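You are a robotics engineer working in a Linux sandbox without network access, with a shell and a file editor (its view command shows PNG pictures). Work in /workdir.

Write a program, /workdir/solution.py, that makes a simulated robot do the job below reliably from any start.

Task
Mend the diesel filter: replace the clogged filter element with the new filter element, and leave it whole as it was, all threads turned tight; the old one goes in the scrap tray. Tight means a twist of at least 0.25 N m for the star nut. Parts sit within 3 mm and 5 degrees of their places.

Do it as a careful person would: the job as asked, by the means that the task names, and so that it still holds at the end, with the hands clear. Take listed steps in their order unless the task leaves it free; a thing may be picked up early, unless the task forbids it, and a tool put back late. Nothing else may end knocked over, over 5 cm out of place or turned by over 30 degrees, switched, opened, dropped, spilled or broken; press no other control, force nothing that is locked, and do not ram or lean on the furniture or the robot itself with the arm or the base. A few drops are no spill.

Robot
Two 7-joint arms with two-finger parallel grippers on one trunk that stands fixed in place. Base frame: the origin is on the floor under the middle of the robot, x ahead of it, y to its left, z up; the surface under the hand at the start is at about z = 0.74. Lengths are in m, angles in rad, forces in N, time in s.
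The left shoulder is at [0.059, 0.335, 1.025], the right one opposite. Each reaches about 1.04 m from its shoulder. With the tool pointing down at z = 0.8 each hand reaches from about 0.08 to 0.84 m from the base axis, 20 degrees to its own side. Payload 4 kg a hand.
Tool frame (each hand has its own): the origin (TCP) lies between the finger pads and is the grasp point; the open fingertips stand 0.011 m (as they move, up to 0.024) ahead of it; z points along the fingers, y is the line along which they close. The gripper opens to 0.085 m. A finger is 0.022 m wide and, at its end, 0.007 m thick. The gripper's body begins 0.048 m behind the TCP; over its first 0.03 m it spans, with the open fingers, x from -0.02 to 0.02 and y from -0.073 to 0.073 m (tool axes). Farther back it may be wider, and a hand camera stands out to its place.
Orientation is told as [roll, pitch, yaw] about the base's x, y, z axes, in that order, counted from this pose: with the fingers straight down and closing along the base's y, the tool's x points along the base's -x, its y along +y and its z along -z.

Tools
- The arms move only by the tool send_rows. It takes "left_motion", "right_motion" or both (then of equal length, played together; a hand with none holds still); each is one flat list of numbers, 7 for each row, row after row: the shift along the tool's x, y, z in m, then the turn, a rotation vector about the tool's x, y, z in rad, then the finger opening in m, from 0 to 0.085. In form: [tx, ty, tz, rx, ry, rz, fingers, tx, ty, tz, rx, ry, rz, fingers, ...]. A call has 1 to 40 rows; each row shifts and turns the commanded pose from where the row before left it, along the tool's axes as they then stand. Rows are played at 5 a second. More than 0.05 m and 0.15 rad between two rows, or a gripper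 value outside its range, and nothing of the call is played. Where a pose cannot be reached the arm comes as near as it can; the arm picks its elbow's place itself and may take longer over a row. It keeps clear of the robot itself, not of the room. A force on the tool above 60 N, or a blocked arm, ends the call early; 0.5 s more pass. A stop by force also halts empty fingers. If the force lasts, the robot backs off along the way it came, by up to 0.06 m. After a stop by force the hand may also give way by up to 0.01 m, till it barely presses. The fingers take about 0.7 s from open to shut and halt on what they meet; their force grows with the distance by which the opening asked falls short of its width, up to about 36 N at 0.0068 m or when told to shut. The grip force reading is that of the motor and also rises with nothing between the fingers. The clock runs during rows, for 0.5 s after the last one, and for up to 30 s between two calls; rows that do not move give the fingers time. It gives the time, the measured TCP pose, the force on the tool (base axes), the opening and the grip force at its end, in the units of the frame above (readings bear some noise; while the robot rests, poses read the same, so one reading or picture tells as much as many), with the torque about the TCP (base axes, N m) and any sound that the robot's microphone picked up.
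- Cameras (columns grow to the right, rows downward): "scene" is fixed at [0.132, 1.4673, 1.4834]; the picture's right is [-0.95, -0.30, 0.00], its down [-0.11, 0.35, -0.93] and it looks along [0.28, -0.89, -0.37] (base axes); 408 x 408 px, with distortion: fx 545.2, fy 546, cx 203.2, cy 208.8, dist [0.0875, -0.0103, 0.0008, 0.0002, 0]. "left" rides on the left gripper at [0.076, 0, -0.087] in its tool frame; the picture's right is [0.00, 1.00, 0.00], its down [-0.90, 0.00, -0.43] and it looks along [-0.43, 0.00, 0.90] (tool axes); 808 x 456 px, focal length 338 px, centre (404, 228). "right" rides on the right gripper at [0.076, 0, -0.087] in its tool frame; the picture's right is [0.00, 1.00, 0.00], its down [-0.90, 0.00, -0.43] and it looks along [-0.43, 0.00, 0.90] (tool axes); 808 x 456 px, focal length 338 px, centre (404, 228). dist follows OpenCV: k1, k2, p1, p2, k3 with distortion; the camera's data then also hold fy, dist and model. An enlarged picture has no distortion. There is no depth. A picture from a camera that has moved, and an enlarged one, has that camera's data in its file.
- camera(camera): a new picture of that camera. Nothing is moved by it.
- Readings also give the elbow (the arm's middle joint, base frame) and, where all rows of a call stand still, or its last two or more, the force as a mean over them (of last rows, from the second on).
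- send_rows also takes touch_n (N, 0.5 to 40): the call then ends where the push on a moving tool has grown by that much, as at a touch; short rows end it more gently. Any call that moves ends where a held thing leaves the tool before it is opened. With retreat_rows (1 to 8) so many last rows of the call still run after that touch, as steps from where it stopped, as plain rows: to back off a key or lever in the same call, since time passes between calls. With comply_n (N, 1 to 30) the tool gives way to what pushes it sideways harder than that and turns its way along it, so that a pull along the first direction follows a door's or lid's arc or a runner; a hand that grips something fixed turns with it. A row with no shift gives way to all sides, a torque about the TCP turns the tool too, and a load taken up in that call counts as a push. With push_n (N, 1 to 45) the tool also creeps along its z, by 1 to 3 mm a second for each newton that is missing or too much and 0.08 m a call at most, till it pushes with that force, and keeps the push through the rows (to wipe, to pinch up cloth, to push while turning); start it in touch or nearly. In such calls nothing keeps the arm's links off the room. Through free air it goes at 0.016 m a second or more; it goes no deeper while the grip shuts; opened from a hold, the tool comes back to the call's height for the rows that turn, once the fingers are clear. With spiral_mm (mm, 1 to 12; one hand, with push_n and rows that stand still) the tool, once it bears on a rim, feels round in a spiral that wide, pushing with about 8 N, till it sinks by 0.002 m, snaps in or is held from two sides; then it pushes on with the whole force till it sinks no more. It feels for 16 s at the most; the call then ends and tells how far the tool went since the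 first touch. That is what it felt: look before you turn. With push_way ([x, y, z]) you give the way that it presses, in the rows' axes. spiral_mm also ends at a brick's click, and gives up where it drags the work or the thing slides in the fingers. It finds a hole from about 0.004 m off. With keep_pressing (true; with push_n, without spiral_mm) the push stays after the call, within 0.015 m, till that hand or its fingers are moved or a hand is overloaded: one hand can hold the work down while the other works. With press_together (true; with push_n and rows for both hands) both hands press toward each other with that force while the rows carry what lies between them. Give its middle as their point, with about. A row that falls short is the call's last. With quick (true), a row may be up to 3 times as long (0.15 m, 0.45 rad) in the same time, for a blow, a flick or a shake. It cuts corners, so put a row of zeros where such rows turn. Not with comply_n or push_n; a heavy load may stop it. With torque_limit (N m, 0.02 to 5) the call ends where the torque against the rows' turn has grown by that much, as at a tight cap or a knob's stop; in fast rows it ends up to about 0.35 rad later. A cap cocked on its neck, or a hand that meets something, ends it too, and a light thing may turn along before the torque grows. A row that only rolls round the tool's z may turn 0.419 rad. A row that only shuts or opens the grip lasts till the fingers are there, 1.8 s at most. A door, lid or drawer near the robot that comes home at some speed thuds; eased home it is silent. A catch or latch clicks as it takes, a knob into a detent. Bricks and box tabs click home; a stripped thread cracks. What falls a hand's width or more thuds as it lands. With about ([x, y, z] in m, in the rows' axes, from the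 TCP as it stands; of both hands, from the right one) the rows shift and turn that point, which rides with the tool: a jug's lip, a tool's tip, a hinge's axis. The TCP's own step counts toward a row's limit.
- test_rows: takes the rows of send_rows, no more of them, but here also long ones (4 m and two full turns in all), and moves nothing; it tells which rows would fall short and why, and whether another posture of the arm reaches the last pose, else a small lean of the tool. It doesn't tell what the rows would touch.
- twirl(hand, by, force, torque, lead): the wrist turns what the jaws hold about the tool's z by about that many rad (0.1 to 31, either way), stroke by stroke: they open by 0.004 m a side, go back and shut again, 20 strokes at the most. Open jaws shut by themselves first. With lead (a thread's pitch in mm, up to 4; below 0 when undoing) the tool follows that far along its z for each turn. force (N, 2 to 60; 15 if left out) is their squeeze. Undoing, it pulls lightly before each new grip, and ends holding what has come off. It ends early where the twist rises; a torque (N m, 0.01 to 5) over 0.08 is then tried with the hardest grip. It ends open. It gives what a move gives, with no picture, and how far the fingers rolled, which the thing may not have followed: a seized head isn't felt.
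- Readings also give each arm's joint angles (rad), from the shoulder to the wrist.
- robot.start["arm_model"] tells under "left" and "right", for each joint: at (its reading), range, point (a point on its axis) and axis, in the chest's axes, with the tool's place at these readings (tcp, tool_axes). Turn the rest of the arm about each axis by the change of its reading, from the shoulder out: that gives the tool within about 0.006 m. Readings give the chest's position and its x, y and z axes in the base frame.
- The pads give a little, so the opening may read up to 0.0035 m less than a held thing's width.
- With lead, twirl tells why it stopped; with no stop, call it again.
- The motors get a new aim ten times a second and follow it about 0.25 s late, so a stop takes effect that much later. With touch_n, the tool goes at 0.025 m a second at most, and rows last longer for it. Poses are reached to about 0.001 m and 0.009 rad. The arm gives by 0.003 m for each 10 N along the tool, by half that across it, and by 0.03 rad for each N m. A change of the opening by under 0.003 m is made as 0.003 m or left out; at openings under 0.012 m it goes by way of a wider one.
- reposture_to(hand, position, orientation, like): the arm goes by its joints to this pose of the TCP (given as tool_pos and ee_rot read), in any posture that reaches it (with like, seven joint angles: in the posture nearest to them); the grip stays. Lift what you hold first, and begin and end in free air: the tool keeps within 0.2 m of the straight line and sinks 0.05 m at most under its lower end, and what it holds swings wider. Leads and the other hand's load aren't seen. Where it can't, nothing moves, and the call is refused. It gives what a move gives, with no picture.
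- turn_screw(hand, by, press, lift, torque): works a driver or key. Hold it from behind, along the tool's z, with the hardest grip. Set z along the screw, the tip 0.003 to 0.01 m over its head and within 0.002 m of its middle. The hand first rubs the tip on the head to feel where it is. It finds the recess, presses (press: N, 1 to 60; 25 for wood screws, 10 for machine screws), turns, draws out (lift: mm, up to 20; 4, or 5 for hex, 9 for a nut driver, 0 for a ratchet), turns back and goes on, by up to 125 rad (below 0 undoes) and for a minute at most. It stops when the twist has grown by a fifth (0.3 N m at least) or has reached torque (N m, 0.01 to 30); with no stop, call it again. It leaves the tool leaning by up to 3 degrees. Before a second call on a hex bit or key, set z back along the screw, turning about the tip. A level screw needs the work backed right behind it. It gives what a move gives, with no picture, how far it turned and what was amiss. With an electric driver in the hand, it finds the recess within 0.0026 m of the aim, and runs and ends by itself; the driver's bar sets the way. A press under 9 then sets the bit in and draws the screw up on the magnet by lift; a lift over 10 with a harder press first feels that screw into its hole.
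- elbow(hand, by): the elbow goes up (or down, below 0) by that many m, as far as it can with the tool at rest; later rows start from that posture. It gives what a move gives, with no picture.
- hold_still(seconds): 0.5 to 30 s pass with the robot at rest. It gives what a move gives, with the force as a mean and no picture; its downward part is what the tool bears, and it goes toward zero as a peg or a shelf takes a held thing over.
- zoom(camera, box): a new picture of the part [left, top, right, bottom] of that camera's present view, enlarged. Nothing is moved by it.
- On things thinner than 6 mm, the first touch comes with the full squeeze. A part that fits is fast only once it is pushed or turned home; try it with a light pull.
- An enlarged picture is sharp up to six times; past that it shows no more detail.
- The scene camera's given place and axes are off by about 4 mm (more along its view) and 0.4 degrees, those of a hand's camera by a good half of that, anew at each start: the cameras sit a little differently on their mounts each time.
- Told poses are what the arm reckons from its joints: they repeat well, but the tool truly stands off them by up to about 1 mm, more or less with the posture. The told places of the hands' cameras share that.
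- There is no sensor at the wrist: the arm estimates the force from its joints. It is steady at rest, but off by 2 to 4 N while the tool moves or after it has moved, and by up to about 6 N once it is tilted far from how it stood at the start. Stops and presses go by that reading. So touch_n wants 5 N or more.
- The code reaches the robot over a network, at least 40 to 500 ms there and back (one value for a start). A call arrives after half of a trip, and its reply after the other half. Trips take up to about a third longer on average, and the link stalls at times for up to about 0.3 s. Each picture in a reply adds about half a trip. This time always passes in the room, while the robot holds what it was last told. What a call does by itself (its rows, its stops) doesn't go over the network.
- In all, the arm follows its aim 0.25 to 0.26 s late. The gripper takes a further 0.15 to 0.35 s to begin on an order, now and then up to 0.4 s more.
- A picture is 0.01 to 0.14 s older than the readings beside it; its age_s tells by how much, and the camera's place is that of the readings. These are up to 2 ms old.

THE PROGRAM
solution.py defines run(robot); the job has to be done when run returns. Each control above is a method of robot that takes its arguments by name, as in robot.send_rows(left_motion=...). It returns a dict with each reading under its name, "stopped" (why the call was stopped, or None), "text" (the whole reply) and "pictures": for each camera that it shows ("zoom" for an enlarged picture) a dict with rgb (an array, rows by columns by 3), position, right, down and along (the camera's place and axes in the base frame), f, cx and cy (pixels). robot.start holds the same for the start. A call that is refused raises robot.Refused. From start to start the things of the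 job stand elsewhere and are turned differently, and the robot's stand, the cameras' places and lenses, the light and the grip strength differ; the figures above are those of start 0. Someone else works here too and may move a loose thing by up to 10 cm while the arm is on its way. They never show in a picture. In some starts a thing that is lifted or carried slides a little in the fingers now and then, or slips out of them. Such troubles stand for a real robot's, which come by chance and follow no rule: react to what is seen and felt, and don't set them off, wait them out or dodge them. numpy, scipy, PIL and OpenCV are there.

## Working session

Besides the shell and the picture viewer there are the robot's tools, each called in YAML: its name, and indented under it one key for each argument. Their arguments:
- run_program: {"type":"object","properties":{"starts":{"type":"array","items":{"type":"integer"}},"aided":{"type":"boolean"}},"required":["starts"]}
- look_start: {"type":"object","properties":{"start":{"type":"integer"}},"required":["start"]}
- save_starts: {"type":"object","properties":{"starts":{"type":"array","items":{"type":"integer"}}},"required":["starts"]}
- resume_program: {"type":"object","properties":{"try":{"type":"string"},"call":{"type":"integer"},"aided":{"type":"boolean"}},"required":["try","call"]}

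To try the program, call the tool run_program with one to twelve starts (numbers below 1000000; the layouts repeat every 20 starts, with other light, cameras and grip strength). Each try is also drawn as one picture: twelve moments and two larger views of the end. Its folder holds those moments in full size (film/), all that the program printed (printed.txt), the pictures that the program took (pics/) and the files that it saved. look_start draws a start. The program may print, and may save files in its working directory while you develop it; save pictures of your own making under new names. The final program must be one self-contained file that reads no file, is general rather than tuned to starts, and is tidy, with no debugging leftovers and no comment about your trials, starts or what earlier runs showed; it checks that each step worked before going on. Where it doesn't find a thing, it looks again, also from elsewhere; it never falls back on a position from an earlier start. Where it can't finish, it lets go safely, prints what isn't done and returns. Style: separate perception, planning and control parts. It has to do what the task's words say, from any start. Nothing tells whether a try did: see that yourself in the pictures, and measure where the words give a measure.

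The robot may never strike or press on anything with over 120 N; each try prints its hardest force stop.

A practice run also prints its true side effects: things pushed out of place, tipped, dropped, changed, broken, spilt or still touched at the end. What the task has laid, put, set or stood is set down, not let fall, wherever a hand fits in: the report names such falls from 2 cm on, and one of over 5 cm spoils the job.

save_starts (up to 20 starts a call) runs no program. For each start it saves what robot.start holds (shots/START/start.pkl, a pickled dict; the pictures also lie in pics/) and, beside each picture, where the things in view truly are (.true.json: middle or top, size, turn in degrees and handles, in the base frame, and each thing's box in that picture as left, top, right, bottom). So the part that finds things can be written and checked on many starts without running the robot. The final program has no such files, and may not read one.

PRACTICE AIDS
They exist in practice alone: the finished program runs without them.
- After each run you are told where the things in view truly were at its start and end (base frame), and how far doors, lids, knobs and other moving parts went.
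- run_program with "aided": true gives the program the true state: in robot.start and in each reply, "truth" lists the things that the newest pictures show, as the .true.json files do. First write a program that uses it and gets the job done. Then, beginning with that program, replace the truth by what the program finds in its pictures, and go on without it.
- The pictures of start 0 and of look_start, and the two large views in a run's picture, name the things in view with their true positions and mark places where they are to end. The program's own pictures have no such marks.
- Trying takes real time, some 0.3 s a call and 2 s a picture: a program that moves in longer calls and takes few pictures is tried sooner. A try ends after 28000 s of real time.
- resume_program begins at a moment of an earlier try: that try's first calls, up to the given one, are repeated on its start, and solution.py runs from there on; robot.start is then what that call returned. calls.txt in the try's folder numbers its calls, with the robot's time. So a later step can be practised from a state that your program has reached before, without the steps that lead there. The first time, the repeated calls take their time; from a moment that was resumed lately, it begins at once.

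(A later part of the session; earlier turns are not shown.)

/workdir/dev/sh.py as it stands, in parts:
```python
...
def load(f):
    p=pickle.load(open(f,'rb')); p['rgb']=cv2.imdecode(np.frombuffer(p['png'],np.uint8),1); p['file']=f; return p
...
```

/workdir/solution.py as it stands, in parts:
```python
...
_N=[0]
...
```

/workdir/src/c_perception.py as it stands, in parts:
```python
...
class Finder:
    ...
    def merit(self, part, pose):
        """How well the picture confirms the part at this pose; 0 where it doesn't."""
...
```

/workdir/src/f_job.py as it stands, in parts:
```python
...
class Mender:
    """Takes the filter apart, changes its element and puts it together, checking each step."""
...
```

```bash
cd /workdir; cat src/f_job.py
```

```text
# ======================================================================================
# The job
# ======================================================================================

ATTEMPTS = 6
HOVER = 60 * MM
TOUCH = 6.0             # N
STROKE = 0.8 * TURN     # of the wrist, between two grips of the nut
WANTED_TWIST = 0.45     # N m; tight is 0.25, and the reading is coarse


class Mender:
    """Takes the filter apart, changes its element and puts it together, checking each step."""

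    def __init__(self, robot):
        self.robot = robot
        self.arm, self.spare_arm = Arm(robot, "left"), Arm(robot, "right")
        self.eye = Eye(robot, self.arm)
        self.scene = None
        self.overviews = [Finder(self.eye.first, self.eye.palette)]
        self.held, self.in_hand = None, None

    def steps(self):
        return [("find the filter, the new element and the tray", self.survey),
                ("take off the star nut", lambda: self.take_off(NUT)),
                ("take off the dome", lambda: self.take_off(DOME)),
                ("take off the pressure plate with its spring", lambda: self.take_off(PLATE)),
                ("put the clogged element in the scrap tray", self.scrap),
                ("fit the new element", lambda: self.put_on(NEW_ELEMENT)),
                ("fit the pressure plate with its spring", lambda: self.put_on(PLATE)),
                ("fit the dome", lambda: self.put_on(DOME)),
                ("screw the star nut tight", self.fasten),
                ("check that the clogged element is still in the tray", self.scrap)]

    def attempt(self, step):
        """Does a step, and begins it anew after a setback."""
        for _ in range(ATTEMPTS):
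            try:
                return step()
            except Setback as setback:
                reason = setback
                print(f"Trying again: {reason}.")
                self.regroup()
        raise Unfinished(reason)

    def regroup(self):
        """Gets the hand clear after a setback. A part that is still held stays in it."""
        part, tool = self.held, self.arm.pose
        if part is not None and self.grips(part):
            self.arm.rise_to(min(tool.p[2] + 0.2, self.safe_height))
            return
        self.held = None
        self.arm.set_fingers(85 * MM)
        self.arm.wait(1.0)
        self.arm.rise_to(min(tool.p[2] + 0.08, 0.97))
        if part is not None:
            self.search(part, (tool @ self.in_hand).p)

    def withdraw(self):
        """Sets down what is held, if that can be done, and takes the hand up and back."""
        try:
            if self.held is not None and self.grips(self.held):
                self.arm.rise_to(self.safe_height)
                self.attempt(self.park)
        finally:
            if self.held is not None and self.grips(self.held):
                self.arm.feel(-0.25, TOUCH)
            self.held = None
            self.arm.set_fingers(85 * MM)
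            self.arm.rise_to(0.98)
            self.arm.move(within_reach(Pose(at_height(self.arm.aim.p, 1.1), self.arm.aim.R)))

    # ---- Looking ---------------------------------------------------------------------

    def look(self, part, close_on=None):
        """A Finder for a new picture in which to seek the part, enlarged round a pose if given."""
        screens = self.scene.screens(but=part) if self.scene else []
        if self.held not in (None, part):
            screens.append(Body(self.held.shape, self.arm.pose @ self.in_hand))
        return self.eye.look(screens, close_on and Body(part.shape, close_on))

    def glance(self, part, pose, radius=12 * MM):
        """Seeks the part close to this pose and records it. Gives its pose, or None."""
        found = self.look(part, pose).locate(part, pose, radius, TURN)
        if found is not None:
            self.scene.record(part, found)
        return found

    def detect(self, finder, part, near, radius):
        """The part's pose anywhere in the picture that it can stand: on the stud, board or bench."""
        levels = [BENCH_HEIGHT, BENCH_HEIGHT + BOARD.height]
        found = [finder.locate(part, Pose(at_height(near, z)), radius, TURN) for z in levels]
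        if part.seat and flat_distance(near, self.scene.filter.p) < radius:
            for lift in np.arange(0, BOWL.height - part.seat, 7.5 * MM):
                pose = finder.locate(part, self.scene.seat(part).shifted(lift * UP), 4 * MM, TURN)
                if pose is not None and flat_distance(pose.p, self.scene.filter.p) < 4 * MM:
                    found.append(pose)
        return finder.best(part, found)

    def tour(self, near):
        """Takes the camera to one viewpoint after another: round this place, then over the bench."""
        for point in ([] if near is None else [near]) + sweep_points():
            for tool in viewpoints(point):
                if self.held is not None:
                    tool = within_reach(Pose(tool.p, rotation((tool.yaw - self.arm.aim.yaw) * UP) @ self.arm.aim.R))
                self.arm.travel(tool, self.safe_height)
                yield point

    def search(self, part, near):
        """Looks for a part from elsewhere, and records it."""
        for point in self.tour(near):
            pose = self.detect(self.look(part), part, point, 0.25)
            if pose is not None:
                return self.scene.record(part, pose)
        raise Unfinished(f"the {part.name} was not found standing upright")

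    def sight(self, part):
        """Updates a part's pose: from where the hand is if it can, else from elsewhere."""
        known = self.scene.places[part]
        if self.glance(part, known) is None:
            pose = self.detect(self.look(part), part, known.p, 0.14)
            if pose is None:
                return self.search(part, known.p)
            self.scene.record(part, pose)

    def sight_filter(self):
        """Updates the filter's pose. Tells whether it still stood about where it was."""
        whole, known = assembly(self.scene.mounted), self.scene.filter
        pose = self.look(BOWL, known).locate(whole, known, 12 * MM, 0.2)
        pose = pose or self.look(BOWL).locate(whole, known, 0.14, TURN)
        if pose is None:
            for point in self.tour(known.p):
                pose = self.look(BOWL).locate(whole, Pose(at_height(point, known.p[2])), 0.25, TURN)
                if pose is not None:
                    self.scene.move_filter(pose)
                    return False
            raise Unfinished("the filter was not found")
        self.scene.move_filter(pose)
        return flat_distance(pose.p, known.p) < 12 * MM

    def sight_held(self):
        """Measures how the held part lies in the fingers."""
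        tool = self.arm.pose
        guess = tool @ self.in_hand
        finder = self.eye.look(close_on=Body(self.held.shape, guess))
        pose = finder.locate_held(self.held, guess, tool.R[:, 1])
        if pose is not None:
            self.in_hand = tool.inverse() @ pose
        elif not self.grips(self.held):
            raise Setback(f"the {self.held.name} is no longer in the fingers")

    def survey(self):
        if self.scene is None:
            self.scene = Scene(self.find_filter())
            right = self.spare_arm
            right.move(aside_pose(self.scene, right.yaw, right.aim.p))
        scene, whole, sightings = self.scene, assembly(self.scene.mounted), []
        for tool in calibration_poses(scene):
            self.arm.travel(tool, self.safe_height)
            finder = self.look(BOWL, scene.filter)
            pose = finder.locate(whole, scene.filter, 25 * MM, 0.1)
            if pose is None:
                self.sight_filter()
                raise Setback("the filter wasn't where it was seen")
            sightings.append((finder, pose))
        scene.move_filter(self.eye.calibrate(sightings, scene.mounted, BENCH_HEIGHT + BOARD.height))
        self.find_board()
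        for part in (NEW_ELEMENT, TRAY):
            self.overviews[0].screens = scene.screens(but=part)
            pose = self.detect(self.overviews[0], part, scene.filter.p, 0.42)
            if pose is None:
                self.search(part, scene.filter.p)
            else:
                scene.record(part, pose)

    def find_filter(self):
        whole, height = assembly([OLD_ELEMENT, PLATE, DOME, NUT]), BENCH_HEIGHT + BOARD.height
        pose = self.overviews[0].locate(whole, Pose(at_height(sweep_points()[0], height)), 0.45, TURN)
        if pose is not None:
            return Pose(at_height(pose.p, height), pose.R)
        for point in self.tour(None):
            pose = self.look(BOWL).locate(whole, Pose(at_height(point, height)), 0.3, TURN)
            if pose is not None:
                return Pose(at_height(pose.p, height), pose.R)
        raise Unfinished("the filter was not found")

    def find_board(self):
        guess = Pose(at_height(self.scene.filter.p, BENCH_HEIGHT), self.scene.filter.R)
        for finder in self.each_overview():
            self.scene.board = finder.locate(BOARD, guess, 0.18, 0.08)
            if self.scene.board is not None:
                return self.eye.palette.adapt(finder.view, self.scene.board)
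        raise Unfinished("the board under the filter was not found")

    def each_overview(self):
        """The overviews at hand, then new ones for as long as more are asked for."""
        yield from list(self.overviews)
        for _ in self.tour(self.scene.filter.p):
            self.overviews.append(self.look(BOARD))
            yield self.overviews[-1]

    # ---- Picking up and setting down -------------------------------------------------

    @property
    def safe_height(self):
        """The height of the TCP at which the hand and its load pass over the filter."""
        if self.held is None:
            return 0.97
        load = -(self.arm.aim.R @ self.in_hand.p)[2]
        return max(self.scene.stud_tip[2] + STUD_CLEARANCE + load, 0.96)

    @property
    def foot(self):
        return self.arm.pose.to_world(self.in_hand.p)

    def grips(self, part):
        return self.arm.opening == 0 and abs(self.arm.width - part.grip_width) < 4 * MM

    def hover_over(self, part, yaw=None):
        """Brings the open hand above the part, following it if it was moved. Gives the grasp's yaw."""
        for _ in range(ATTEMPTS):
            expected = self.scene.places[part]
            grasp_yaw = choose_yaw(self.scene, part, expected) if yaw is None else yaw
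            above = grasp_pose(part, expected, grasp_yaw).shifted(HOVER * UP)
            self.arm.travel(Pose(at_height(above.p, min(above.p[2], 0.98)), above.R), self.safe_height)
            self.arm.set_fingers(open_width(part))
            self.sight(part)
            pose = self.scene.places[part]
            if flat_distance(pose.p, self.arm.aim.p) < 12 * MM and abs(pose.p[2] - expected.p[2]) < 10 * MM:
                return grasp_yaw
        raise Setback(f"the hand didn't get above the {part.name}")

    def lower_round(self, part, yaw):
        """From above the part, lowers the open fingers round it."""
        tool = grasp_pose(part, self.scene.places[part], yaw)
        self.arm.move(Pose(at_height(tool.p, min(self.arm.aim.p[2], tool.p[2] + 45 * MM)), tool.R), 0.015)
        if not self.lower_to(tool.p[2], 3 * MM):
            raise Setback(f"the fingers met something on the way to the {part.name}")

    def lower_to(self, height, allowance, force=TOUCH):
        """Lowers the TCP gently to this height. Tells whether it got to within the allowance."""
        for _ in range(4):
            before = self.arm.pose.p[2]
            touched = self.arm.feel(height - self.arm.aim.p[2], force)
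            reached = self.arm.pose.p[2]
            if not touched or reached < height + allowance:
                return True
            if before - reached < 1.5 * MM:
                break
        return False

    def close_on(self, part, yaw):
        """With the fingers round the part, centres them by a last look and shuts them."""
        pose = self.glance(part, self.scene.places[part], 8 * MM)
        if pose is None:
            raise Setback(f"the {part.name} isn't between the fingers")
        self.arm.settle(grasp_pose(part, pose, yaw), tolerance=0.5 * MM if part in self.scene.mounted else MM)
        self.arm.set_fingers(0.0)
        if not self.grips(part):
            raise Setback(f"the fingers didn't get hold of the {part.name}")
        self.held, self.in_hand = part, pose_in_hand(part, pose, self.arm.pose)

    def pick(self, part):
        """Takes the part from wherever it is, and lifts it clear."""
        if self.held is part and part not in self.scene.mounted:
            return
        self.release()
        yaw = self.hover_over(part)
        on_stud = part in self.scene.mounted
        if on_stud and part is NUT:
            self.unscrew()
        else:
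            self.lower_round(part, yaw)
            self.close_on(part, yaw)
        self.scene.remove(part)
        if on_stud:
            self.draw_off_stud()
        else:
            self.arm.move(self.arm.aim.shifted(0.09 * UP), 0.015)
        if not self.grips(part):
            raise Setback(f"the {part.name} didn't come up with the hand")

    def draw_off_stud(self):
        for _ in range(3):
            rest = self.scene.stud_tip[2] + STUD_CLEARANCE - self.foot[2]
            if not self.arm.feel(rest, 2 * TOUCH, step=5 * MM):
                return
        self.scene.record(self.held, self.arm.pose @ self.in_hand)
        self.release()
        raise Setback("a part stuck on the stud")

    def release(self):
        if self.held is not None:
            self.arm.set_fingers(open_width(self.held))
            self.held = None

    def carry(self, foot, yaw):
        """Brings the held part, upright, to where its foot is at this point."""
        self.arm.travel(carrying_pose(self.held, self.in_hand, foot, yaw), self.safe_height, 0.025)

    def set_down(self, spot, yaw):
        """From above the spot, stands the held part on it. Tells whether the way was free."""
        part = self.held
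        self.sight_held()
        self.carry(at_height(spot, self.foot[2]), yaw)
        touch_height = self.arm.pose.p[2] - self.foot[2] + spot[2]
        if not self.lower_to(touch_height - 15 * MM, 21 * MM):
            return False
        self.scene.record(part, Pose.upright(self.foot, (self.arm.pose @ self.in_hand).yaw))
        self.release()
        self.arm.move(self.arm.aim.shifted(-HOVER * self.arm.aim.R[:, 2]), 0.02, rest=1)
        return True

    def park(self):
        part = self.held
        if part is None:
            return
        spots = (parking_spot(self.scene, part, self.overviews) for _ in self.each_overview())
        spot = next((spot for spot in spots if spot is not None), None)
        if spot is None:
            raise Unfinished(f"no free place was seen for the {part.name}")
        yaw = choose_yaw(self.scene, part, Pose(spot))
        self.carry(spot + 0.1 * UP, yaw)
        if not self.set_down(spot, yaw):
            self.scene.taken_spots.append(spot)
            raise Setback(f"something was in the way of the {part.name}")
        self.sight(part)

    def take_off(self, part):
        if part in self.scene.mounted or self.held is part:
            self.pick(part)
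            self.park()

    def scrap(self):
        """Stands the clogged element in the tray, unless it is seen there."""
        scene = self.scene
        if self.held is None:
            self.arm.travel(next(viewpoints(scene.places[TRAY].p)), self.safe_height)
            self.sight(TRAY)
            if OLD_ELEMENT not in scene.mounted and self.is_scrapped():
                return
        self.pick(OLD_ELEMENT)
        for _ in range(2):
            spot = scrap_spot(scene)
            self.carry(spot + 0.1 * UP, heading(spot) + 0.5)
            self.sight(TRAY)
            if flat_distance(scrap_spot(scene), self.foot) < 15 * MM:
                break
        spot = scrap_spot(scene)
        if not self.set_down(spot, heading(spot) + 0.5):
            raise Setback("something was in the way over the tray")
        if not self.is_scrapped():
            raise Setback("the clogged element isn't in the tray")

    def is_scrapped(self):
        self.sight(OLD_ELEMENT)
        return self.scene.in_tray(self.scene.places[OLD_ELEMENT].p)

    # ---- Putting parts on the stud ---------------------------------------------------

    def bring_over_stud(self, yaw):
        """Carries the held part to the filter, stopping short for a clear look at the stud."""
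        for _ in range(ATTEMPTS):
            tool = carrying_pose(self.held, self.in_hand, self.scene.stud_tip + STUD_CLEARANCE * UP, yaw)
            self.arm.travel(within_reach(tool.shifted(-45 * MM * tool.R[:, 0])), self.safe_height, 0.025)
            if self.sight_filter():
                return
        raise Setback("the filter wasn't found at rest")

    def start_on_stud(self, part, yaw):
        """Lowers the held part until the stud's tip has entered its hole."""
        for trial in range(4):
            self.bring_over_stud(easy_yaw(self.scene.filter.p))
            self.sight_held()
            tip = self.scene.stud_tip
            self.carry(tip + STUD_CLEARANCE * UP, yaw)
            meeting = tip - part.mouth * UP
            poised = carrying_pose(part, self.in_hand, meeting + 4 * MM * UP, yaw)
            if part.mouth and not self.lower_to(poised.p[2], 3 * MM):
                self.arm.rise_to(self.safe_height)
                continue
            self.arm.settle(poised, self.in_hand.p + part.mouth * self.in_hand.R[:, 2], 0.3 * MM)
            depth = 1.7 * MM if part is NUT else 8 * MM
            self.arm.feel(-14 * MM, TOUCH - 1, step=2 * MM)
            if trial and self.foot[2] > meeting[2] - depth:
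                self.arm.feel_for_hole()
            if self.foot[2] <= meeting[2] - depth:
                return
            self.arm.rise_to(self.safe_height)
        raise Setback(f"the {part.name} didn't go on the stud")

    def put_on(self, part):
        scene = self.scene
        if not scene.is_seated(part):
            self.pick(part)
            self.start_on_stud(part, easy_yaw(scene.filter.p))
            seated = self.arm.pose.p[2] - self.foot[2] + scene.seat(part).p[2]
            palm_over_stud = scene.stud_tip[2] - 45 * MM
            if not self.lower_to(max(seated - 5 * MM, palm_over_stud), 10 * MM):
                raise Setback(f"the {part.name} stuck on the stud")
            scene.record(part, scene.seat(part))
            self.release()
            self.arm.move(Pose(at_height(self.arm.aim.p, 0.965), self.arm.aim.R), 0.02, rest=1)
            self.sight(part)
        if not scene.is_seated(part):
            raise Setback(f"the {part.name} isn't down on its seat")
        if part is PLATE:
            self.check_spring()

    def check_spring(self):
        pose = self.scene.places[PLATE]
        seen, brass = self.look(PLATE, pose).share("brass", pose.to_world(SPRING_COIL))
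        if brass > 0.8 * seen > 0:
            raise Unfinished("the spring isn't on the pressure plate")

    # ---- The star nut ----------------------------------------------------------------

    def grip_nut(self, end):
        """Grips the nut on the stud, with the wrist near its least (0) or greatest (1) yaw."""
        yaw = heading(self.scene.filter.p) + YAW_RANGE[end] + (1 - 2 * end) * TURN / 20
        if self.held is NUT:
            pivot = self.in_hand.p * [1, 1, 0]
            self.release()
            self.arm.roll(round((self.arm.yaw - yaw) / NUT.period) * NUT.period, pivot)
        else:
            self.lower_round(NUT, self.hover_over(NUT, yaw))
        self.close_on(NUT, yaw)

    def turn_nut(self, angle, press=0.0, **options):
        """Turns the held nut along its thread, clockwise above 0. Tells whether its twist rose."""
        if press:
            self.arm.move(self.arm.aim.shifted(-press * UP))
        rose = self.arm.roll(angle, self.in_hand.p * [1, 1, 0], NUT_PITCH * angle / TURN, **options)
        self.scene.places[NUT] = Pose.upright(self.foot, (self.arm.pose @ self.in_hand).yaw)
        return rose

    def unscrew(self):
        """Turns the nut until it comes off with a light pull, and ends holding it."""
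        scene = self.scene
        for _ in range(14):
            self.grip_nut(0)
            risen = scene.places[NUT].p[2] - scene.seat(NUT).p[2]
            self.turn_nut(-STROKE)
            if risen + NUT_PITCH * STROKE / TURN > NUT_TRAVEL - MM:
                at_rest = self.arm.aim
                if not self.arm.feel(7 * MM, TOUCH - 1, step=1.5 * MM):
                    return
                self.arm.move(at_rest)
        raise Unfinished("the star nut didn't come off")

    def fasten(self):
        scene = self.scene
        if NUT not in scene.mounted:
            self.pick(NUT)
            self.start_on_stud(NUT, heading(scene.filter.p) + YAW_RANGE[1] - TURN / 20)
            scene.record(NUT, self.arm.pose @ self.in_hand)
        else:
            self.grip_nut(1)
        for _ in range(16):
            if self.screw_stroke():
                break
            self.grip_nut(1)
        else:
            raise Unfinished("the star nut didn't get tight")
        self.release()
        self.arm.move(self.arm.aim.shifted(45 * MM * UP), 0.015, rest=1)
        self.sight(NUT)
        if not scene.is_seated(NUT):
            raise Unfinished("the star nut is tight before it is down on the dome")

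    def screw_stroke(self):
        """One clockwise stroke of the wrist. Tells whether it left the nut tight."""
        scene = self.scene
        last_yaw = heading(scene.filter.p) + YAW_RANGE[0]
        starting = scene.places[NUT].p[2] - scene.seat(NUT).p[2] > NUT_TRAVEL - 1.5 * MM
        press = 2 * MM if starting else 0.0
        while self.arm.yaw - last_yaw > 0.2:
            if not self.turn_nut(min(self.arm.yaw - last_yaw, STROKE), press, torque_limit=0.3):
                return False
            press = 0.0
            if self.tighten(last_yaw):
                return True
        return False

    def tighten(self, last_yaw):
        """Turns on in small steps while the twist rises. Tells whether it reached the wanted twist."""
        for step in range(14):
            if self.arm.yaw - last_yaw < 0.05:
                return False
            self.turn_nut(0.05, press=2 * MM * (step == 0))
            twist = self.arm.twist()
            if twist > WANTED_TWIST + 0.1:
                return True
            if step >= 4 and twist < 0.25:
                self.arm.move(self.arm.aim.shifted(2 * MM * UP))
                return False
        raise Unfinished("the twist of the star nut doesn't rise")


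def run(robot):
    mender = Mender(robot)
    steps = mender.steps()
    try:
        while steps:
            mender.attempt(steps[0][1])
            steps.pop(0)
        print("The filter is mended.")
    except (Unfinished, Setback, robot.Refused) as problem:
        print(f"Stopped: {problem}. Not done: {'; '.join(name for name, _ in steps)}.")
    try:
        mender.withdraw()
    except (Unfinished, Setback, robot.Refused) as problem:
        print(f"The hand may not be clear: {problem}.")
```

```bash
cd /workdir; cat dev/ds.py; echo ------; cat dev/lib.py; echo ------; cat dev/base.py; echo ------; cat dev/mock0.py; echo -----; cat dev/sh.py; ls runs; ls runs/010_start0 | head -70
```

```text
# dataset helpers: truth poses of parts in stored shots, calibrated mounts
from lib import *
import os,json
use(globals(),'a','b','c')
TN={'filter dome':DOME,'star nut':NUT,'diesel filter bowl':BOWL,'pressure plate':PLATE,'clogged filter element':OLD_ELEMENT,'new filter element':NEW_ELEMENT,'filter job board':BOARD,'filter scrap':TRAY}
def truth(ts):
    out={}
    for t in ts or []:
        P=TN.get(t['name'])
        if P is None: continue
        yaw=np.radians(t['yaw']+(90 if P in(BOWL,BOARD,TRAY) else 0))
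        out[P]=(Pose.upright(np.array(t['top'])-[0,0,.004] if P is TRAY else at_height(t['centre'],t['foot_top_z'][0]),yaw),t.get('tilt',0))
    return out
def mk(p,mount=np.zeros(6)): return View(p,Pose(p['tcp'],p['R']),p['width'],mount)
def draw(p,v,bodies,screens=(),txt=''):
    im=p['rgb'].copy(); cs,_=cv2.findContours(v.clear,cv2.RETR_LIST,cv2.CHAIN_APPROX_SIMPLE); cv2.drawContours(im,cs,-1,(0,255,255),1)
    for i,b in enumerate(bodies):
        pts,nm,f,off,con=match_edges(b,v,[*screens,*bodies[:i],*bodies[i+1:]],MM)
        for u,o,c in zip(v.project(b.pose.to_world(pts)),off,con):
            cv2.circle(im,(int(u[0]*16),int(u[1]*16)),20,(0,0,255) if abs(o)<1 and c>.05 else (255,0,255),-1,cv2.LINE_AA,4)
    cv2.putText(im,txt,(4,20),0,.7,(255,255,0),2)
    return im
RUNS=sorted(r for r in os.listdir('/workdir/runs') if r[:3] in('009','010','011'))
def shots(run): return [load(f) for f in sorted(glob.glob(f'/workdir/runs/{run}/shot*.pkl'))]
def start(n):
    s=pickle.load(open(f'/workdir/shots/{n}/start.pkl','rb')); p=dict(s['pictures']['left'])
    p.update(tcp=s['left_tool_pos'],R=Rotation.from_euler('xyz',s['left_ee_rot']).as_matrix()@TOOL_DOWN,width=s['left_width'],cam='left',tag='start',file=str(n),truth=sum([json.load(open(f))['things'] for f in glob.glob(f'/workdir/shots/{n}/pics/*.true.json')],[]))
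    return p
MOUNTS=pickle.load(open('/workdir/dev/mounts.pkl','rb'))
if __name__=='__main__':
    for run in RUNS:
        ps=[p for p in shots(run) if p['tag']=='calib']; vs=[mk(p) for p in ps]; t={}
        for p in ps: t.update(truth(p['truth']))
        B=[Body(P.shape,t[P][0],(.005,.005,.0005,0,0,.05 if P.period else 0)) for P in (BOWL,DOME,NUT)]
        fit(B,vs,reaches=np.array([6,4,3,2,1,.6])*MM,mount_slack=(.003,)*3+(.004,)*3); MOUNTS[run]=vs[0].mount
        print(run,len(ps),np.round(vs[0].mount*1e3,1),[np.round((b.pose.p-t[P][0].p)*1e3,1).tolist() for b,P in zip(B,(BOWL,DOME,NUT))],[round(min(float(support(b,v,[o for o in B if o is not b])[0]) for v in vs),2) for b in B])
    pickle.dump(MOUNTS,open('/workdir/dev/mounts.pkl','wb'))
------
import sys,glob,pickle,cv2,numpy as np
sys.path.insert(0,'/workdir/dev')
from sh import load
def use(g,*names):
    for n in names: exec(compile(open(glob.glob(f'/workdir/src/{n}_*.py')[0]).read(),n,'exec'),g)
def T(p,n):
    for t in p['truth'] or []:
        if t['name']==n: return t
def get(run,n): return load(glob.glob(f'/workdir/runs/{run}/shot{n:03d}*')[0])
def grid(ims,cols,out='/workdir/pics/m.jpg',w=None):
    ims=[i if w is None else cv2.resize(i,(w,int(w*i.shape[0]/i.shape[1])),interpolation=cv2.INTER_AREA) for i in ims]
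    while len(ims)%cols: ims.append(ims[0]*0)
    cv2.imwrite(out,np.vstack([np.hstack(ims[i:i+cols]) for i in range(0,len(ims),cols)])[:,:,::-1],[1,90])
------
import numpy as np, pickle, json, time
from scipy.spatial.transform import Rotation as Rot
R0=np.diag([-1.,1.,-1.]); UP=np.array([0,0,1.])
_T0=time.time(); _LOG=open('log.txt','w')
def log(*a): print(*a,file=_LOG,flush=True)
def rpy2R(r): return Rot.from_euler('xyz',r).as_matrix()@R0
def down(yaw=0.,pitch=0.,roll=0.): return rpy2R([roll,pitch,yaw])
class Arm:
    def __init__(s,robot,name):
        s.r=robot; s.n=name; s.last=robot.start; s.sync(); s.w=min(0.085,s.last[name+'_width'])
        if s.last[name+'_gripper_force']>5: s.w=0.
    @property
    def pos(s): return np.array(s.last[s.n+'_tool_pos'])
    @property
    def rot(s): return rpy2R(s.last[s.n+'_ee_rot'])
    @property
    def F(s): return np.array(s.last[s.n+'_ft_force'])
    @property
    def j7(s): return s.last[s.n+'_joint angles'][-1]
    @property
    def width(s): return s.last[s.n+'_width']
    def sync(s): s.p=s.pos; s.R=s.rot
    def show(s,tag):
        d=s.last;n=s.n
        f=lambda v:' '.join(str(x) for x in v)
        e=(s.pos-s.p)*1e3
        log(f"[{tag}] {d['time']}/{time.time()-_T0:.0f} p {f(d[n+'_tool_pos'])} e {e[0]:.1f} {e[1]:.1f} {e[2]:.1f} r {f(d[n+'_ee_rot'])} F {f(d[n+'_ft_force'])} Mz {d[n+'_moment'][2]} w {d[n+'_width']} j7 {s.j7}")
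        ex=[l.split('; the commanded')[0] for l in d['text'].split('\n') if not l.startswith(('time','left_','right_','chest','left joints','right joints'))]
        if ex: log('     ',ex)
    def az(s,p): return np.arctan2(p[1]-(0.335 if s.n=='left' else -0.335),p[0]-0.059)
    @property
    def yaw(s):
        y=np.arctan2(-s.R[0,1],s.R[1,1])
        g=s.az(s.p)+(np.pi-s.j7)*(1 if s.n=='left' else -1)
        return y+2*np.pi*np.round((g-y)/2/np.pi)
    def rows(s,p,yaw,tilt,w,step=0.03,rstep=0.12):
        y0=s.yaw; Rz=lambda a:Rot.from_rotvec([0,0,a]).as_matrix()
        T0=Rz(-y0)@s.R; T1=T0 if tilt is None else down(0,-tilt)
        yaw=y0 if yaw is None else yaw
        rv=Rot.from_matrix(T0.T@T1).as_rotvec(); dp=p-s.p
        n=max(1,int(np.ceil(np.linalg.norm(dp)/step)),int(np.ceil((np.linalg.norm(rv)+abs(yaw-y0))/rstep)))
        out=[];Rc=s.R.copy()
        for i in range(1,n+1):
            Rn=Rz(y0+(yaw-y0)*i/n)@T0@Rot.from_rotvec(rv*i/n).as_matrix()
            out.append(list(Rc.T@dp/n)+list(Rot.from_matrix(Rc.T@Rn).as_rotvec())+[w]); Rc=Rn
        return out
    def send(s,rows,tag='',**kw):
        for i in range(0,len(rows),40):
            part=rows[i:i+40]
            s.last=s.r.send_rows(**{s.n+'_motion':[float(x) for r in part for x in r]},**kw)
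            a=np.array(kw.get('about',[0,0,0.]))
            for r in part:
                q=s.p+s.R@a+s.R@np.array(r[:3]); s.R=s.R@Rot.from_rotvec(r[3:6]).as_matrix(); s.p=q-s.R@a; s.w=r[6]
            if s.last['stopped'] or 'out of reach' in s.last['text'] or 'push_n' in kw or 'comply_n' in kw:
                s.sync(); break
        s.show(tag)
        if 'out of reach' in s.last['text']: raise RuntimeError('reach')
        return s.last
    def go(s,p=None,yaw=None,tilt=None,w=None,step=0.04,rstep=0.14,tag='',still=0,**kw):
        p=s.p if p is None else np.array(p,float); w=s.w if w is None else w
        return s.send(s.rows(p,yaw,tilt,w,step,rstep)+[[0]*6+[w]]*still,tag,**kw)
    def grip(s,w,tag='grip'): return s.send([[0]*6+[w]],tag)
    def fine(s,p,yaw=None,tilt=None,n=1):
        p=np.array(p,float)
        s.go(p,yaw,tilt,tag='fine0',step=0.02)
        for i in range(n):
            e=p-s.pos
            if np.linalg.norm(e[:2])<0.0005: break
            s.go(s.p+0.6*e,tag='fine')
    def rel(s,d,**kw): return s.go(s.p+np.array(d),**kw)
    def call(s,fn,tag='',**kw):
        s.last=getattr(s.r,fn)(**kw); s.sync(); s.show(tag or fn); return s.last
TR={}
def ptruth(d):
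    for t in d.get('truth',[]):
        v=(t.get('centre',t.get('top')),t['yaw'],t.get('tilt'),t.get('foot_top_z'))
        if TR.get(t['name'])!=v and not any(k in t['name'] for k in ('board','leaflet','filter scrap')): log('    T',t['name'],*v)
        TR[t['name']]=v
    return d
def where(name): return np.array(TR[name][0])
import cv2
_N=[0]
def shot(A,tag,box=None,cam=None):
    cam=cam or A.n
    d=A.r.zoom(camera=cam,box=box) if box else A.r.camera(camera=cam)
    ptruth(d); p=dict(list(d['pictures'].values())[0])
    p['png']=cv2.imencode('.png',p.pop('rgb'))[1].tobytes()
    p.update(tag=tag,truth=d.get('truth'),tcp=A.pos,R=A.rot,width=A.width,cam=cam)
    _N[0]+=1; pickle.dump(p,open(f'shot{_N[0]:03d}_{tag}.pkl','wb'))
    return d

def run(robot):
    try: job(robot)
    except Exception:
        import traceback; log(traceback.format_exc())
------
import pickle,json,glob,sys,os,runpy,numpy as np
from scipy.spatial.transform import Rotation as Rot
R0=np.diag([-1.,1,-1])
class M:
    def __init__(s,n):
        s.start=pickle.load(open(f'/workdir/shots/{n}/start.pkl','rb')); s.d=dict(s.start)
        s.start['truth']=s.d['truth']=sum([json.load(open(f))['things'] for f in glob.glob(f'/workdir/shots/{n}/pics/*.true.json')],[])
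    def send_rows(s,**k):
        for h in ('left','right'):
            m=k.get(h+'_motion')
            if m is None: continue
            m=np.reshape(m,(-1,7)); assert len(m)<=40
            p=np.array(s.d[h+'_tool_pos']); R=Rot.from_euler('xyz',s.d[h+'_ee_rot']).as_matrix()@R0; j=list(s.d[h+'_joint angles']); sg=1 if h=='left' else -1
            az=lambda p:np.arctan2(p[1]-sg*.335,p[0]-.059)
            for r in m:
                assert np.linalg.norm(r[:3])<=.05 and (np.linalg.norm(r[3:6])<=.15 or (abs(r[5])<=.419 and not r[:5].any())),r
                a=az(p); y=np.arctan2(-R[0,1],R[1,1]); p=p+R@r[:3]; R=R@Rot.from_rotvec(r[3:6]).as_matrix()
                dy=(np.arctan2(-R[0,1],R[1,1])-y+np.pi)%(2*np.pi)-np.pi; j[-1]+=sg*(az(p)-a-dy)
                D=np.linalg.norm(p-.31*R[:,2]-[.059,sg*.335,1.025])
                if D>.73 or abs(j[-1])>3.1: print('limit',h,p.round(3),round(D,3),round(j[-1],2))
            s.d=dict(s.d,**{h+'_tool_pos':list(p),h+'_ee_rot':list(Rot.from_matrix(R@R0).as_euler('xyz')),h+'_joint angles':j})
        return s.d
    def camera(s,**k): return dict(s.d,pictures={'a':dict(rgb=np.zeros((2,2,3),np.uint8))})
    zoom=camera
os.makedirs('/tmp/m',exist_ok=True); os.chdir('/tmp/m')
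for n in sys.argv[1:]:
    print(n); runpy.run_path('/workdir/solution.py')['run'](M(int(n))); os.system('tail -2 log.txt | cut -c1-100')
-----
import pickle,glob,sys,cv2,numpy as np
def load(f):
    p=pickle.load(open(f,'rb')); p['rgb']=cv2.imdecode(np.frombuffer(p['png'],np.uint8),1); p['file']=f; return p
def tile(ims,out,cols=3,w=606):
    ims=[cv2.resize(i,(w,int(w*456/808)),interpolation=cv2.INTER_AREA) for i in ims]
    while len(ims)%cols: ims.append(ims[0]*0)
    cv2.imwrite(out,np.vstack([np.hstack(ims[i:i+cols]) for i in range(0,len(ims),cols)])[:,:,::-1],[cv2.IMWRITE_JPEG_QUALITY,90])
def label(im,t): im=im.copy(); cv2.putText(im,t,(4,20),0,0.7,(255,255,0),2); return im
if __name__=='__main__':
    run=sys.argv[1]; fs=[glob.glob(f'runs/{run}/shot{int(n):03d}*')[0] for n in sys.argv[4:]]
    tile([label(load(f)['rgb'],f.split('shot')[1][:-4]) for f in fs],'pics/m.jpg',int(sys.argv[2]),int(sys.argv[3]))
002_start5
003_start5
004_start5
005_start5
006_start5
007_start5
008_start0
008_start1
008_start13
008_start14
008_start3
008_start4
008_start7
008_start9
009_start13
009_start4
009_start7
009_start9
010_start0
010_start12
010_start14
010_start3
011_start1
011_start10
011_start11
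011_start15
011_start16
011_start17
011_start18
011_start2
011_start3
011_start4
011_start6
011_start8
calls.txt
film
film.png
log.txt
pics
printed.txt
shot001_rest.pkl
shot002_calib.pkl
shot003_calib.pkl
shot004_calib.pkl
shot005_held.pkl
shot006_held.pkl
shot007_placed.pkl
shot008_over.pkl
shot009_above.pkl
shot010_held.pkl
shot011_held.pkl
shot012_placed.pkl
shot013_over.pkl
shot014_above.pkl
shot015_held.pkl
shot016_held.pkl
shot017_placed.pkl
shot018_over.pkl
shot019_above.pkl
shot020_palm.pkl
shot021_tilted.pkl
shot022_held.pkl
shot023_tray.pkl
shot024_tray.pkl
shot025_scrapped.pkl
shot026_bowl.pkl
shot027_over.pkl
shot028_above.pkl
shot029_held.pkl
shot030_align.pkl
shot031_alignfull.pkl
shot032_enter.pkl
shot033_seat.pkl
shot034_done.pkl
shot035_over.pkl
shot036_above.pkl
shot037_held.pkl
shot038_align.pkl
shot039_alignfull.pkl
shot040_enter.pkl
shot041_seat.pkl
shot042_done.pkl
shot043_over.pkl
shot044_above.pkl
shot045_held.pkl
shot046_align.pkl
shot047_alignfull.pkl
shot048_enter.pkl
shot049_seat.pkl
shot050_done.pkl
shot051_over.pkl
shot052_above.pkl
shot053_held.pkl
shot054_align.pkl
shot055_alignfull.pkl
shot056_enter.pkl
shot057_screw.pkl
shot058_screw.pkl
shot059_screw.pkl
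shot060_screw.pkl
shot061_screw.pkl
shot062_screw.pkl
shot063_screw.pkl
shot064_screw.pkl
```

```bash
cd /workdir; cat > dev/build.sh <<'EOF'
#!/bin/bash
# build.sh [dev] [out]: concatenates src/*.py (and the tracing tail) into solution.py
cd /workdir; out=${2:-solution.py}
cat src/[a-f]_*.py > $out
[ "$1" = dev ] && cat dev/trace.py >> $out
python3 -m py_compile $out && wc -l $out
EOF
chmod +x dev/build.sh
cat > dev/trace.py <<'EOF'


# ---- development tracing ----
import sys as _sys, time as _time, pickle as _pickle, traceback as _tb
_LOG = None; _TR = {}; _N = [0, 0]; _T0 = _time.time(); _SAVE = True; _M = [None]
_NAMES = {'filter dome': 'dome', 'star nut': 'star nut', 'diesel filter bowl': 'filter bowl', 'pressure plate': 'pressure plate',
          'clogged filter element': 'clogged element', 'new filter element': 'new element', 'filter job board': 'board', 'filter scrap': 'scrap tray'}
def _log(*a): print(*a, file=_LOG, flush=True)
def _f(v, k=1, n=4): return ' '.join(f'{x * k:.{n}f}' for x in v)
def _stack():
    out = []; f = _sys._getframe(2)
    while f:
        n = f.f_code.co_name
        if not n.startswith(('_', '<')) and n not in ('run', 'attempt', 'call') and f.f_globals is globals(): out.append(n)
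        f = f.f_back
    return '/'.join(out[::-1])
def _truth(d):
    for t in d.get('truth') or []:
        if t['name'] in _NAMES or 'spring' in t['name']:
            c = t.get('centre', t.get('top')); z = t.get('foot_top_z', [c[2]])[0]
            v = (c[0], c[1], z, t['yaw'], t.get('tilt', 0)); n = _NAMES.get(t['name'], t['name'])
            if _TR.get(n) != v: _log('      T', n, *v)
            _TR[n] = v
class _Proxy:
    def __init__(s, r): s.r = r; s.start = r.start; s.Refused = r.Refused; s.last = r.start
    def __getattr__(s, name):
        def call(**kw):
            d = getattr(s.r, name)(**kw); _N[0] += 1
            side = 'right' if 'right_motion' in kw else 'left'
            if name in ('camera', 'zoom'):
                _N[1] += 1; _log(f'{_N[0]} {name} #{_N[1]} {_stack()}'); _truth(d)
                if _SAVE:
                    p = dict(list(d['pictures'].values())[0]); p['png'] = cv2.imencode('.png', p.pop('rgb'))[1].tobytes(); L = s.last
                    tag = _stack().replace('/look', '').split('/')[-1]
                    p.update(tag=tag, truth=d.get('truth'), tcp=np.array(L['left_tool_pos']), width=L['left_width'], cam=kw['camera'],
                             R=Rotation.from_euler('xyz', L['left_ee_rot']).as_matrix() @ TOOL_DOWN, stack=_stack(),
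                             mount=_M[0].eye.mount if _M[0] else None)
                    _pickle.dump(p, open(f'shot{_N[1]:03d}_{tag}.pkl', 'wb'))
                return d
            s.last = d; m = kw.get(side + '_motion'); o = {k: v for k, v in kw.items() if 'motion' not in k and k != 'about'}
            ex = [l.split('; the commanded')[0] for l in d['text'].split('\n') if l and not l.startswith(('time', 'left_', 'right_', 'chest', 'left joints', 'right joints'))]
            _log(f"{_N[0]} t{d['time']:.0f}/{_time.time() - _T0:.0f} {_stack()} {len(m) // 7 if m else name} {o or ''} p {_f(d[side + '_tool_pos'])} r {_f(d[side + '_ee_rot'], n=3)}"
                 f" F {_f(d[side + '_ft_force'], n=1)} Mz {d[side + '_moment'][2]} w {d[side + '_width']} j7 {d[side + '_joint angles'][-1]}", *ex)
            return d
        return call
def _spy(cls, name):
    plain = getattr(cls, name)
    def _spied(s, part, guess, *a, **k):
        t = _time.process_time(); r = plain(s, part, guess, *a, **k); t = _time.process_time() - t
        v = _TR.get(part.name); e = ''
        if r is not None and v: e = 'err ' + _f(r.p - v[:3], 1e3, 1)
        if r is not None or t > .5 or _sys._getframe(1).f_code.co_name not in ('detect', '<listcomp>'):
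            _log(f'      {name} {part.name} {t:.1f}s', f'NONE near {_f(guess.p)}' if r is None else f'{_f(r.p)} yaw {np.degrees(r.yaw):.1f} lean {np.degrees(r.lean):.1f} moved {_f(r.p - guess.p, 1e3, 1)} m {s.merit(part, r):.2f}', e)
        return r
    setattr(cls, name, _spied)
_spy(Finder, 'locate'); _spy(Finder, 'locate_held')
_init = Mender.__init__
def _new_init(s, robot): _init(s, robot); _M[0] = s
Mender.__init__ = _new_init
_run = run; _print = print
def print(*a, **k):
    _print(*a, **k)
    if 'file' not in k: _log('>>>', *a)
def run(robot):
    global _LOG
    _LOG = open('log.txt', 'w'); _N[:] = 0, 0; _TR.clear(); _truth(robot.start)
    try: _run(_Proxy(robot))
    except Exception: print(_tb.format_exc())
    if _M[0]: _log('mount', _f(_M[0].eye.mount, 1e3, 1))
EOF
dev/build.sh dev /tmp/sol.py; python3 -c "
import runpy,time
t=time.time(); g=runpy.run_path('/tmp/sol.py'); print(time.time()-t)"; python3 - <<'EOF'
import json,glob
for f in glob.glob('/workdir/shots/0/pics/*left*.true.json'):
    for t in json.load(open(f))['things']: print(t)
EOF
sed -n 1,30p runs/010_start0/calls.txt | cut -c1-200
```

```text
1506 /tmp/sol.py
0.6561083793640137
{'name': 'new filter element', 'centre': [0.512, 0.211, 0.792], 'size': [0.056, 0.056, 0.08], 'yaw': 2.0, 'tilt': 0, 'foot_top_z': [0.752, 0.832], 'box': [316, 143, 375, 210]}
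{'name': 'filter dome', 'centre': [0.585, 0.07, 0.863], 'size': [0.082, 0.082, 0.085], 'yaw': -90.0, 'tilt': 0, 'foot_top_z': [0.821, 0.906], 'box': [166, 211, 263, 298]}
{'name': 'star nut', 'centre': [0.585, 0.069, 0.918], 'size': [0.04, 0.042, 0.025], 'yaw': -90.0, 'tilt': 0, 'foot_top_z': [0.906, 0.931], 'box': [148, 272, 204, 317]}
{'name': 'filter scrap', 'top': [0.585, -0.195, 0.756], 'size': [0.144, 0.124], 'yaw': -90.0}
{'name': 'diesel filter bowl', 'centre': [0.585, 0.07, 0.834], 'size': [0.17, 0.12, 0.165], 'yaw': -90.0, 'tilt': 0, 'foot_top_z': [0.752, 0.917], 'box': [173, 176, 319, 262]}
{'name': 'filter job board', 'centre': [0.655, 0.07, 0.746], 'size': [0.8, 0.32, 0.012], 'yaw': -90.0, 'tilt': 0, 'foot_top_z': [0.74, 0.752], 'box': [0, 150, 558, 344]}
1 2.6 s send_rows
2 2.7 s camera
3 5.1 s send_rows
4 5.3 s zoom
5 9.2 s send_rows
6 9.5 s zoom
7 13.5 s send_rows
8 13.6 s zoom
9 21.0 s send_rows
10 22.2 s send_rows
11 24.2 s send_rows
12 29.8 s send_rows
13 36.2 s send_rows
14 41.5 s send_rows
15 48.3 s send_rows
16 53.6 s send_rows
17 61.9 s send_rows
18 67.2 s send_rows
19 74.3 s send_rows
20 79.6 s send_rows
21 86.6 s send_rows
22 91.8 s send_rows
23 99.0 s send_rows
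24 104.3 s send_rows
25 105.8 s send_rows
26 106.7 s send_rows
27 113.4 s send_rows
28 118.7 s send_rows
29 121.1 s send_rows
30 122.0 s send_rows
```

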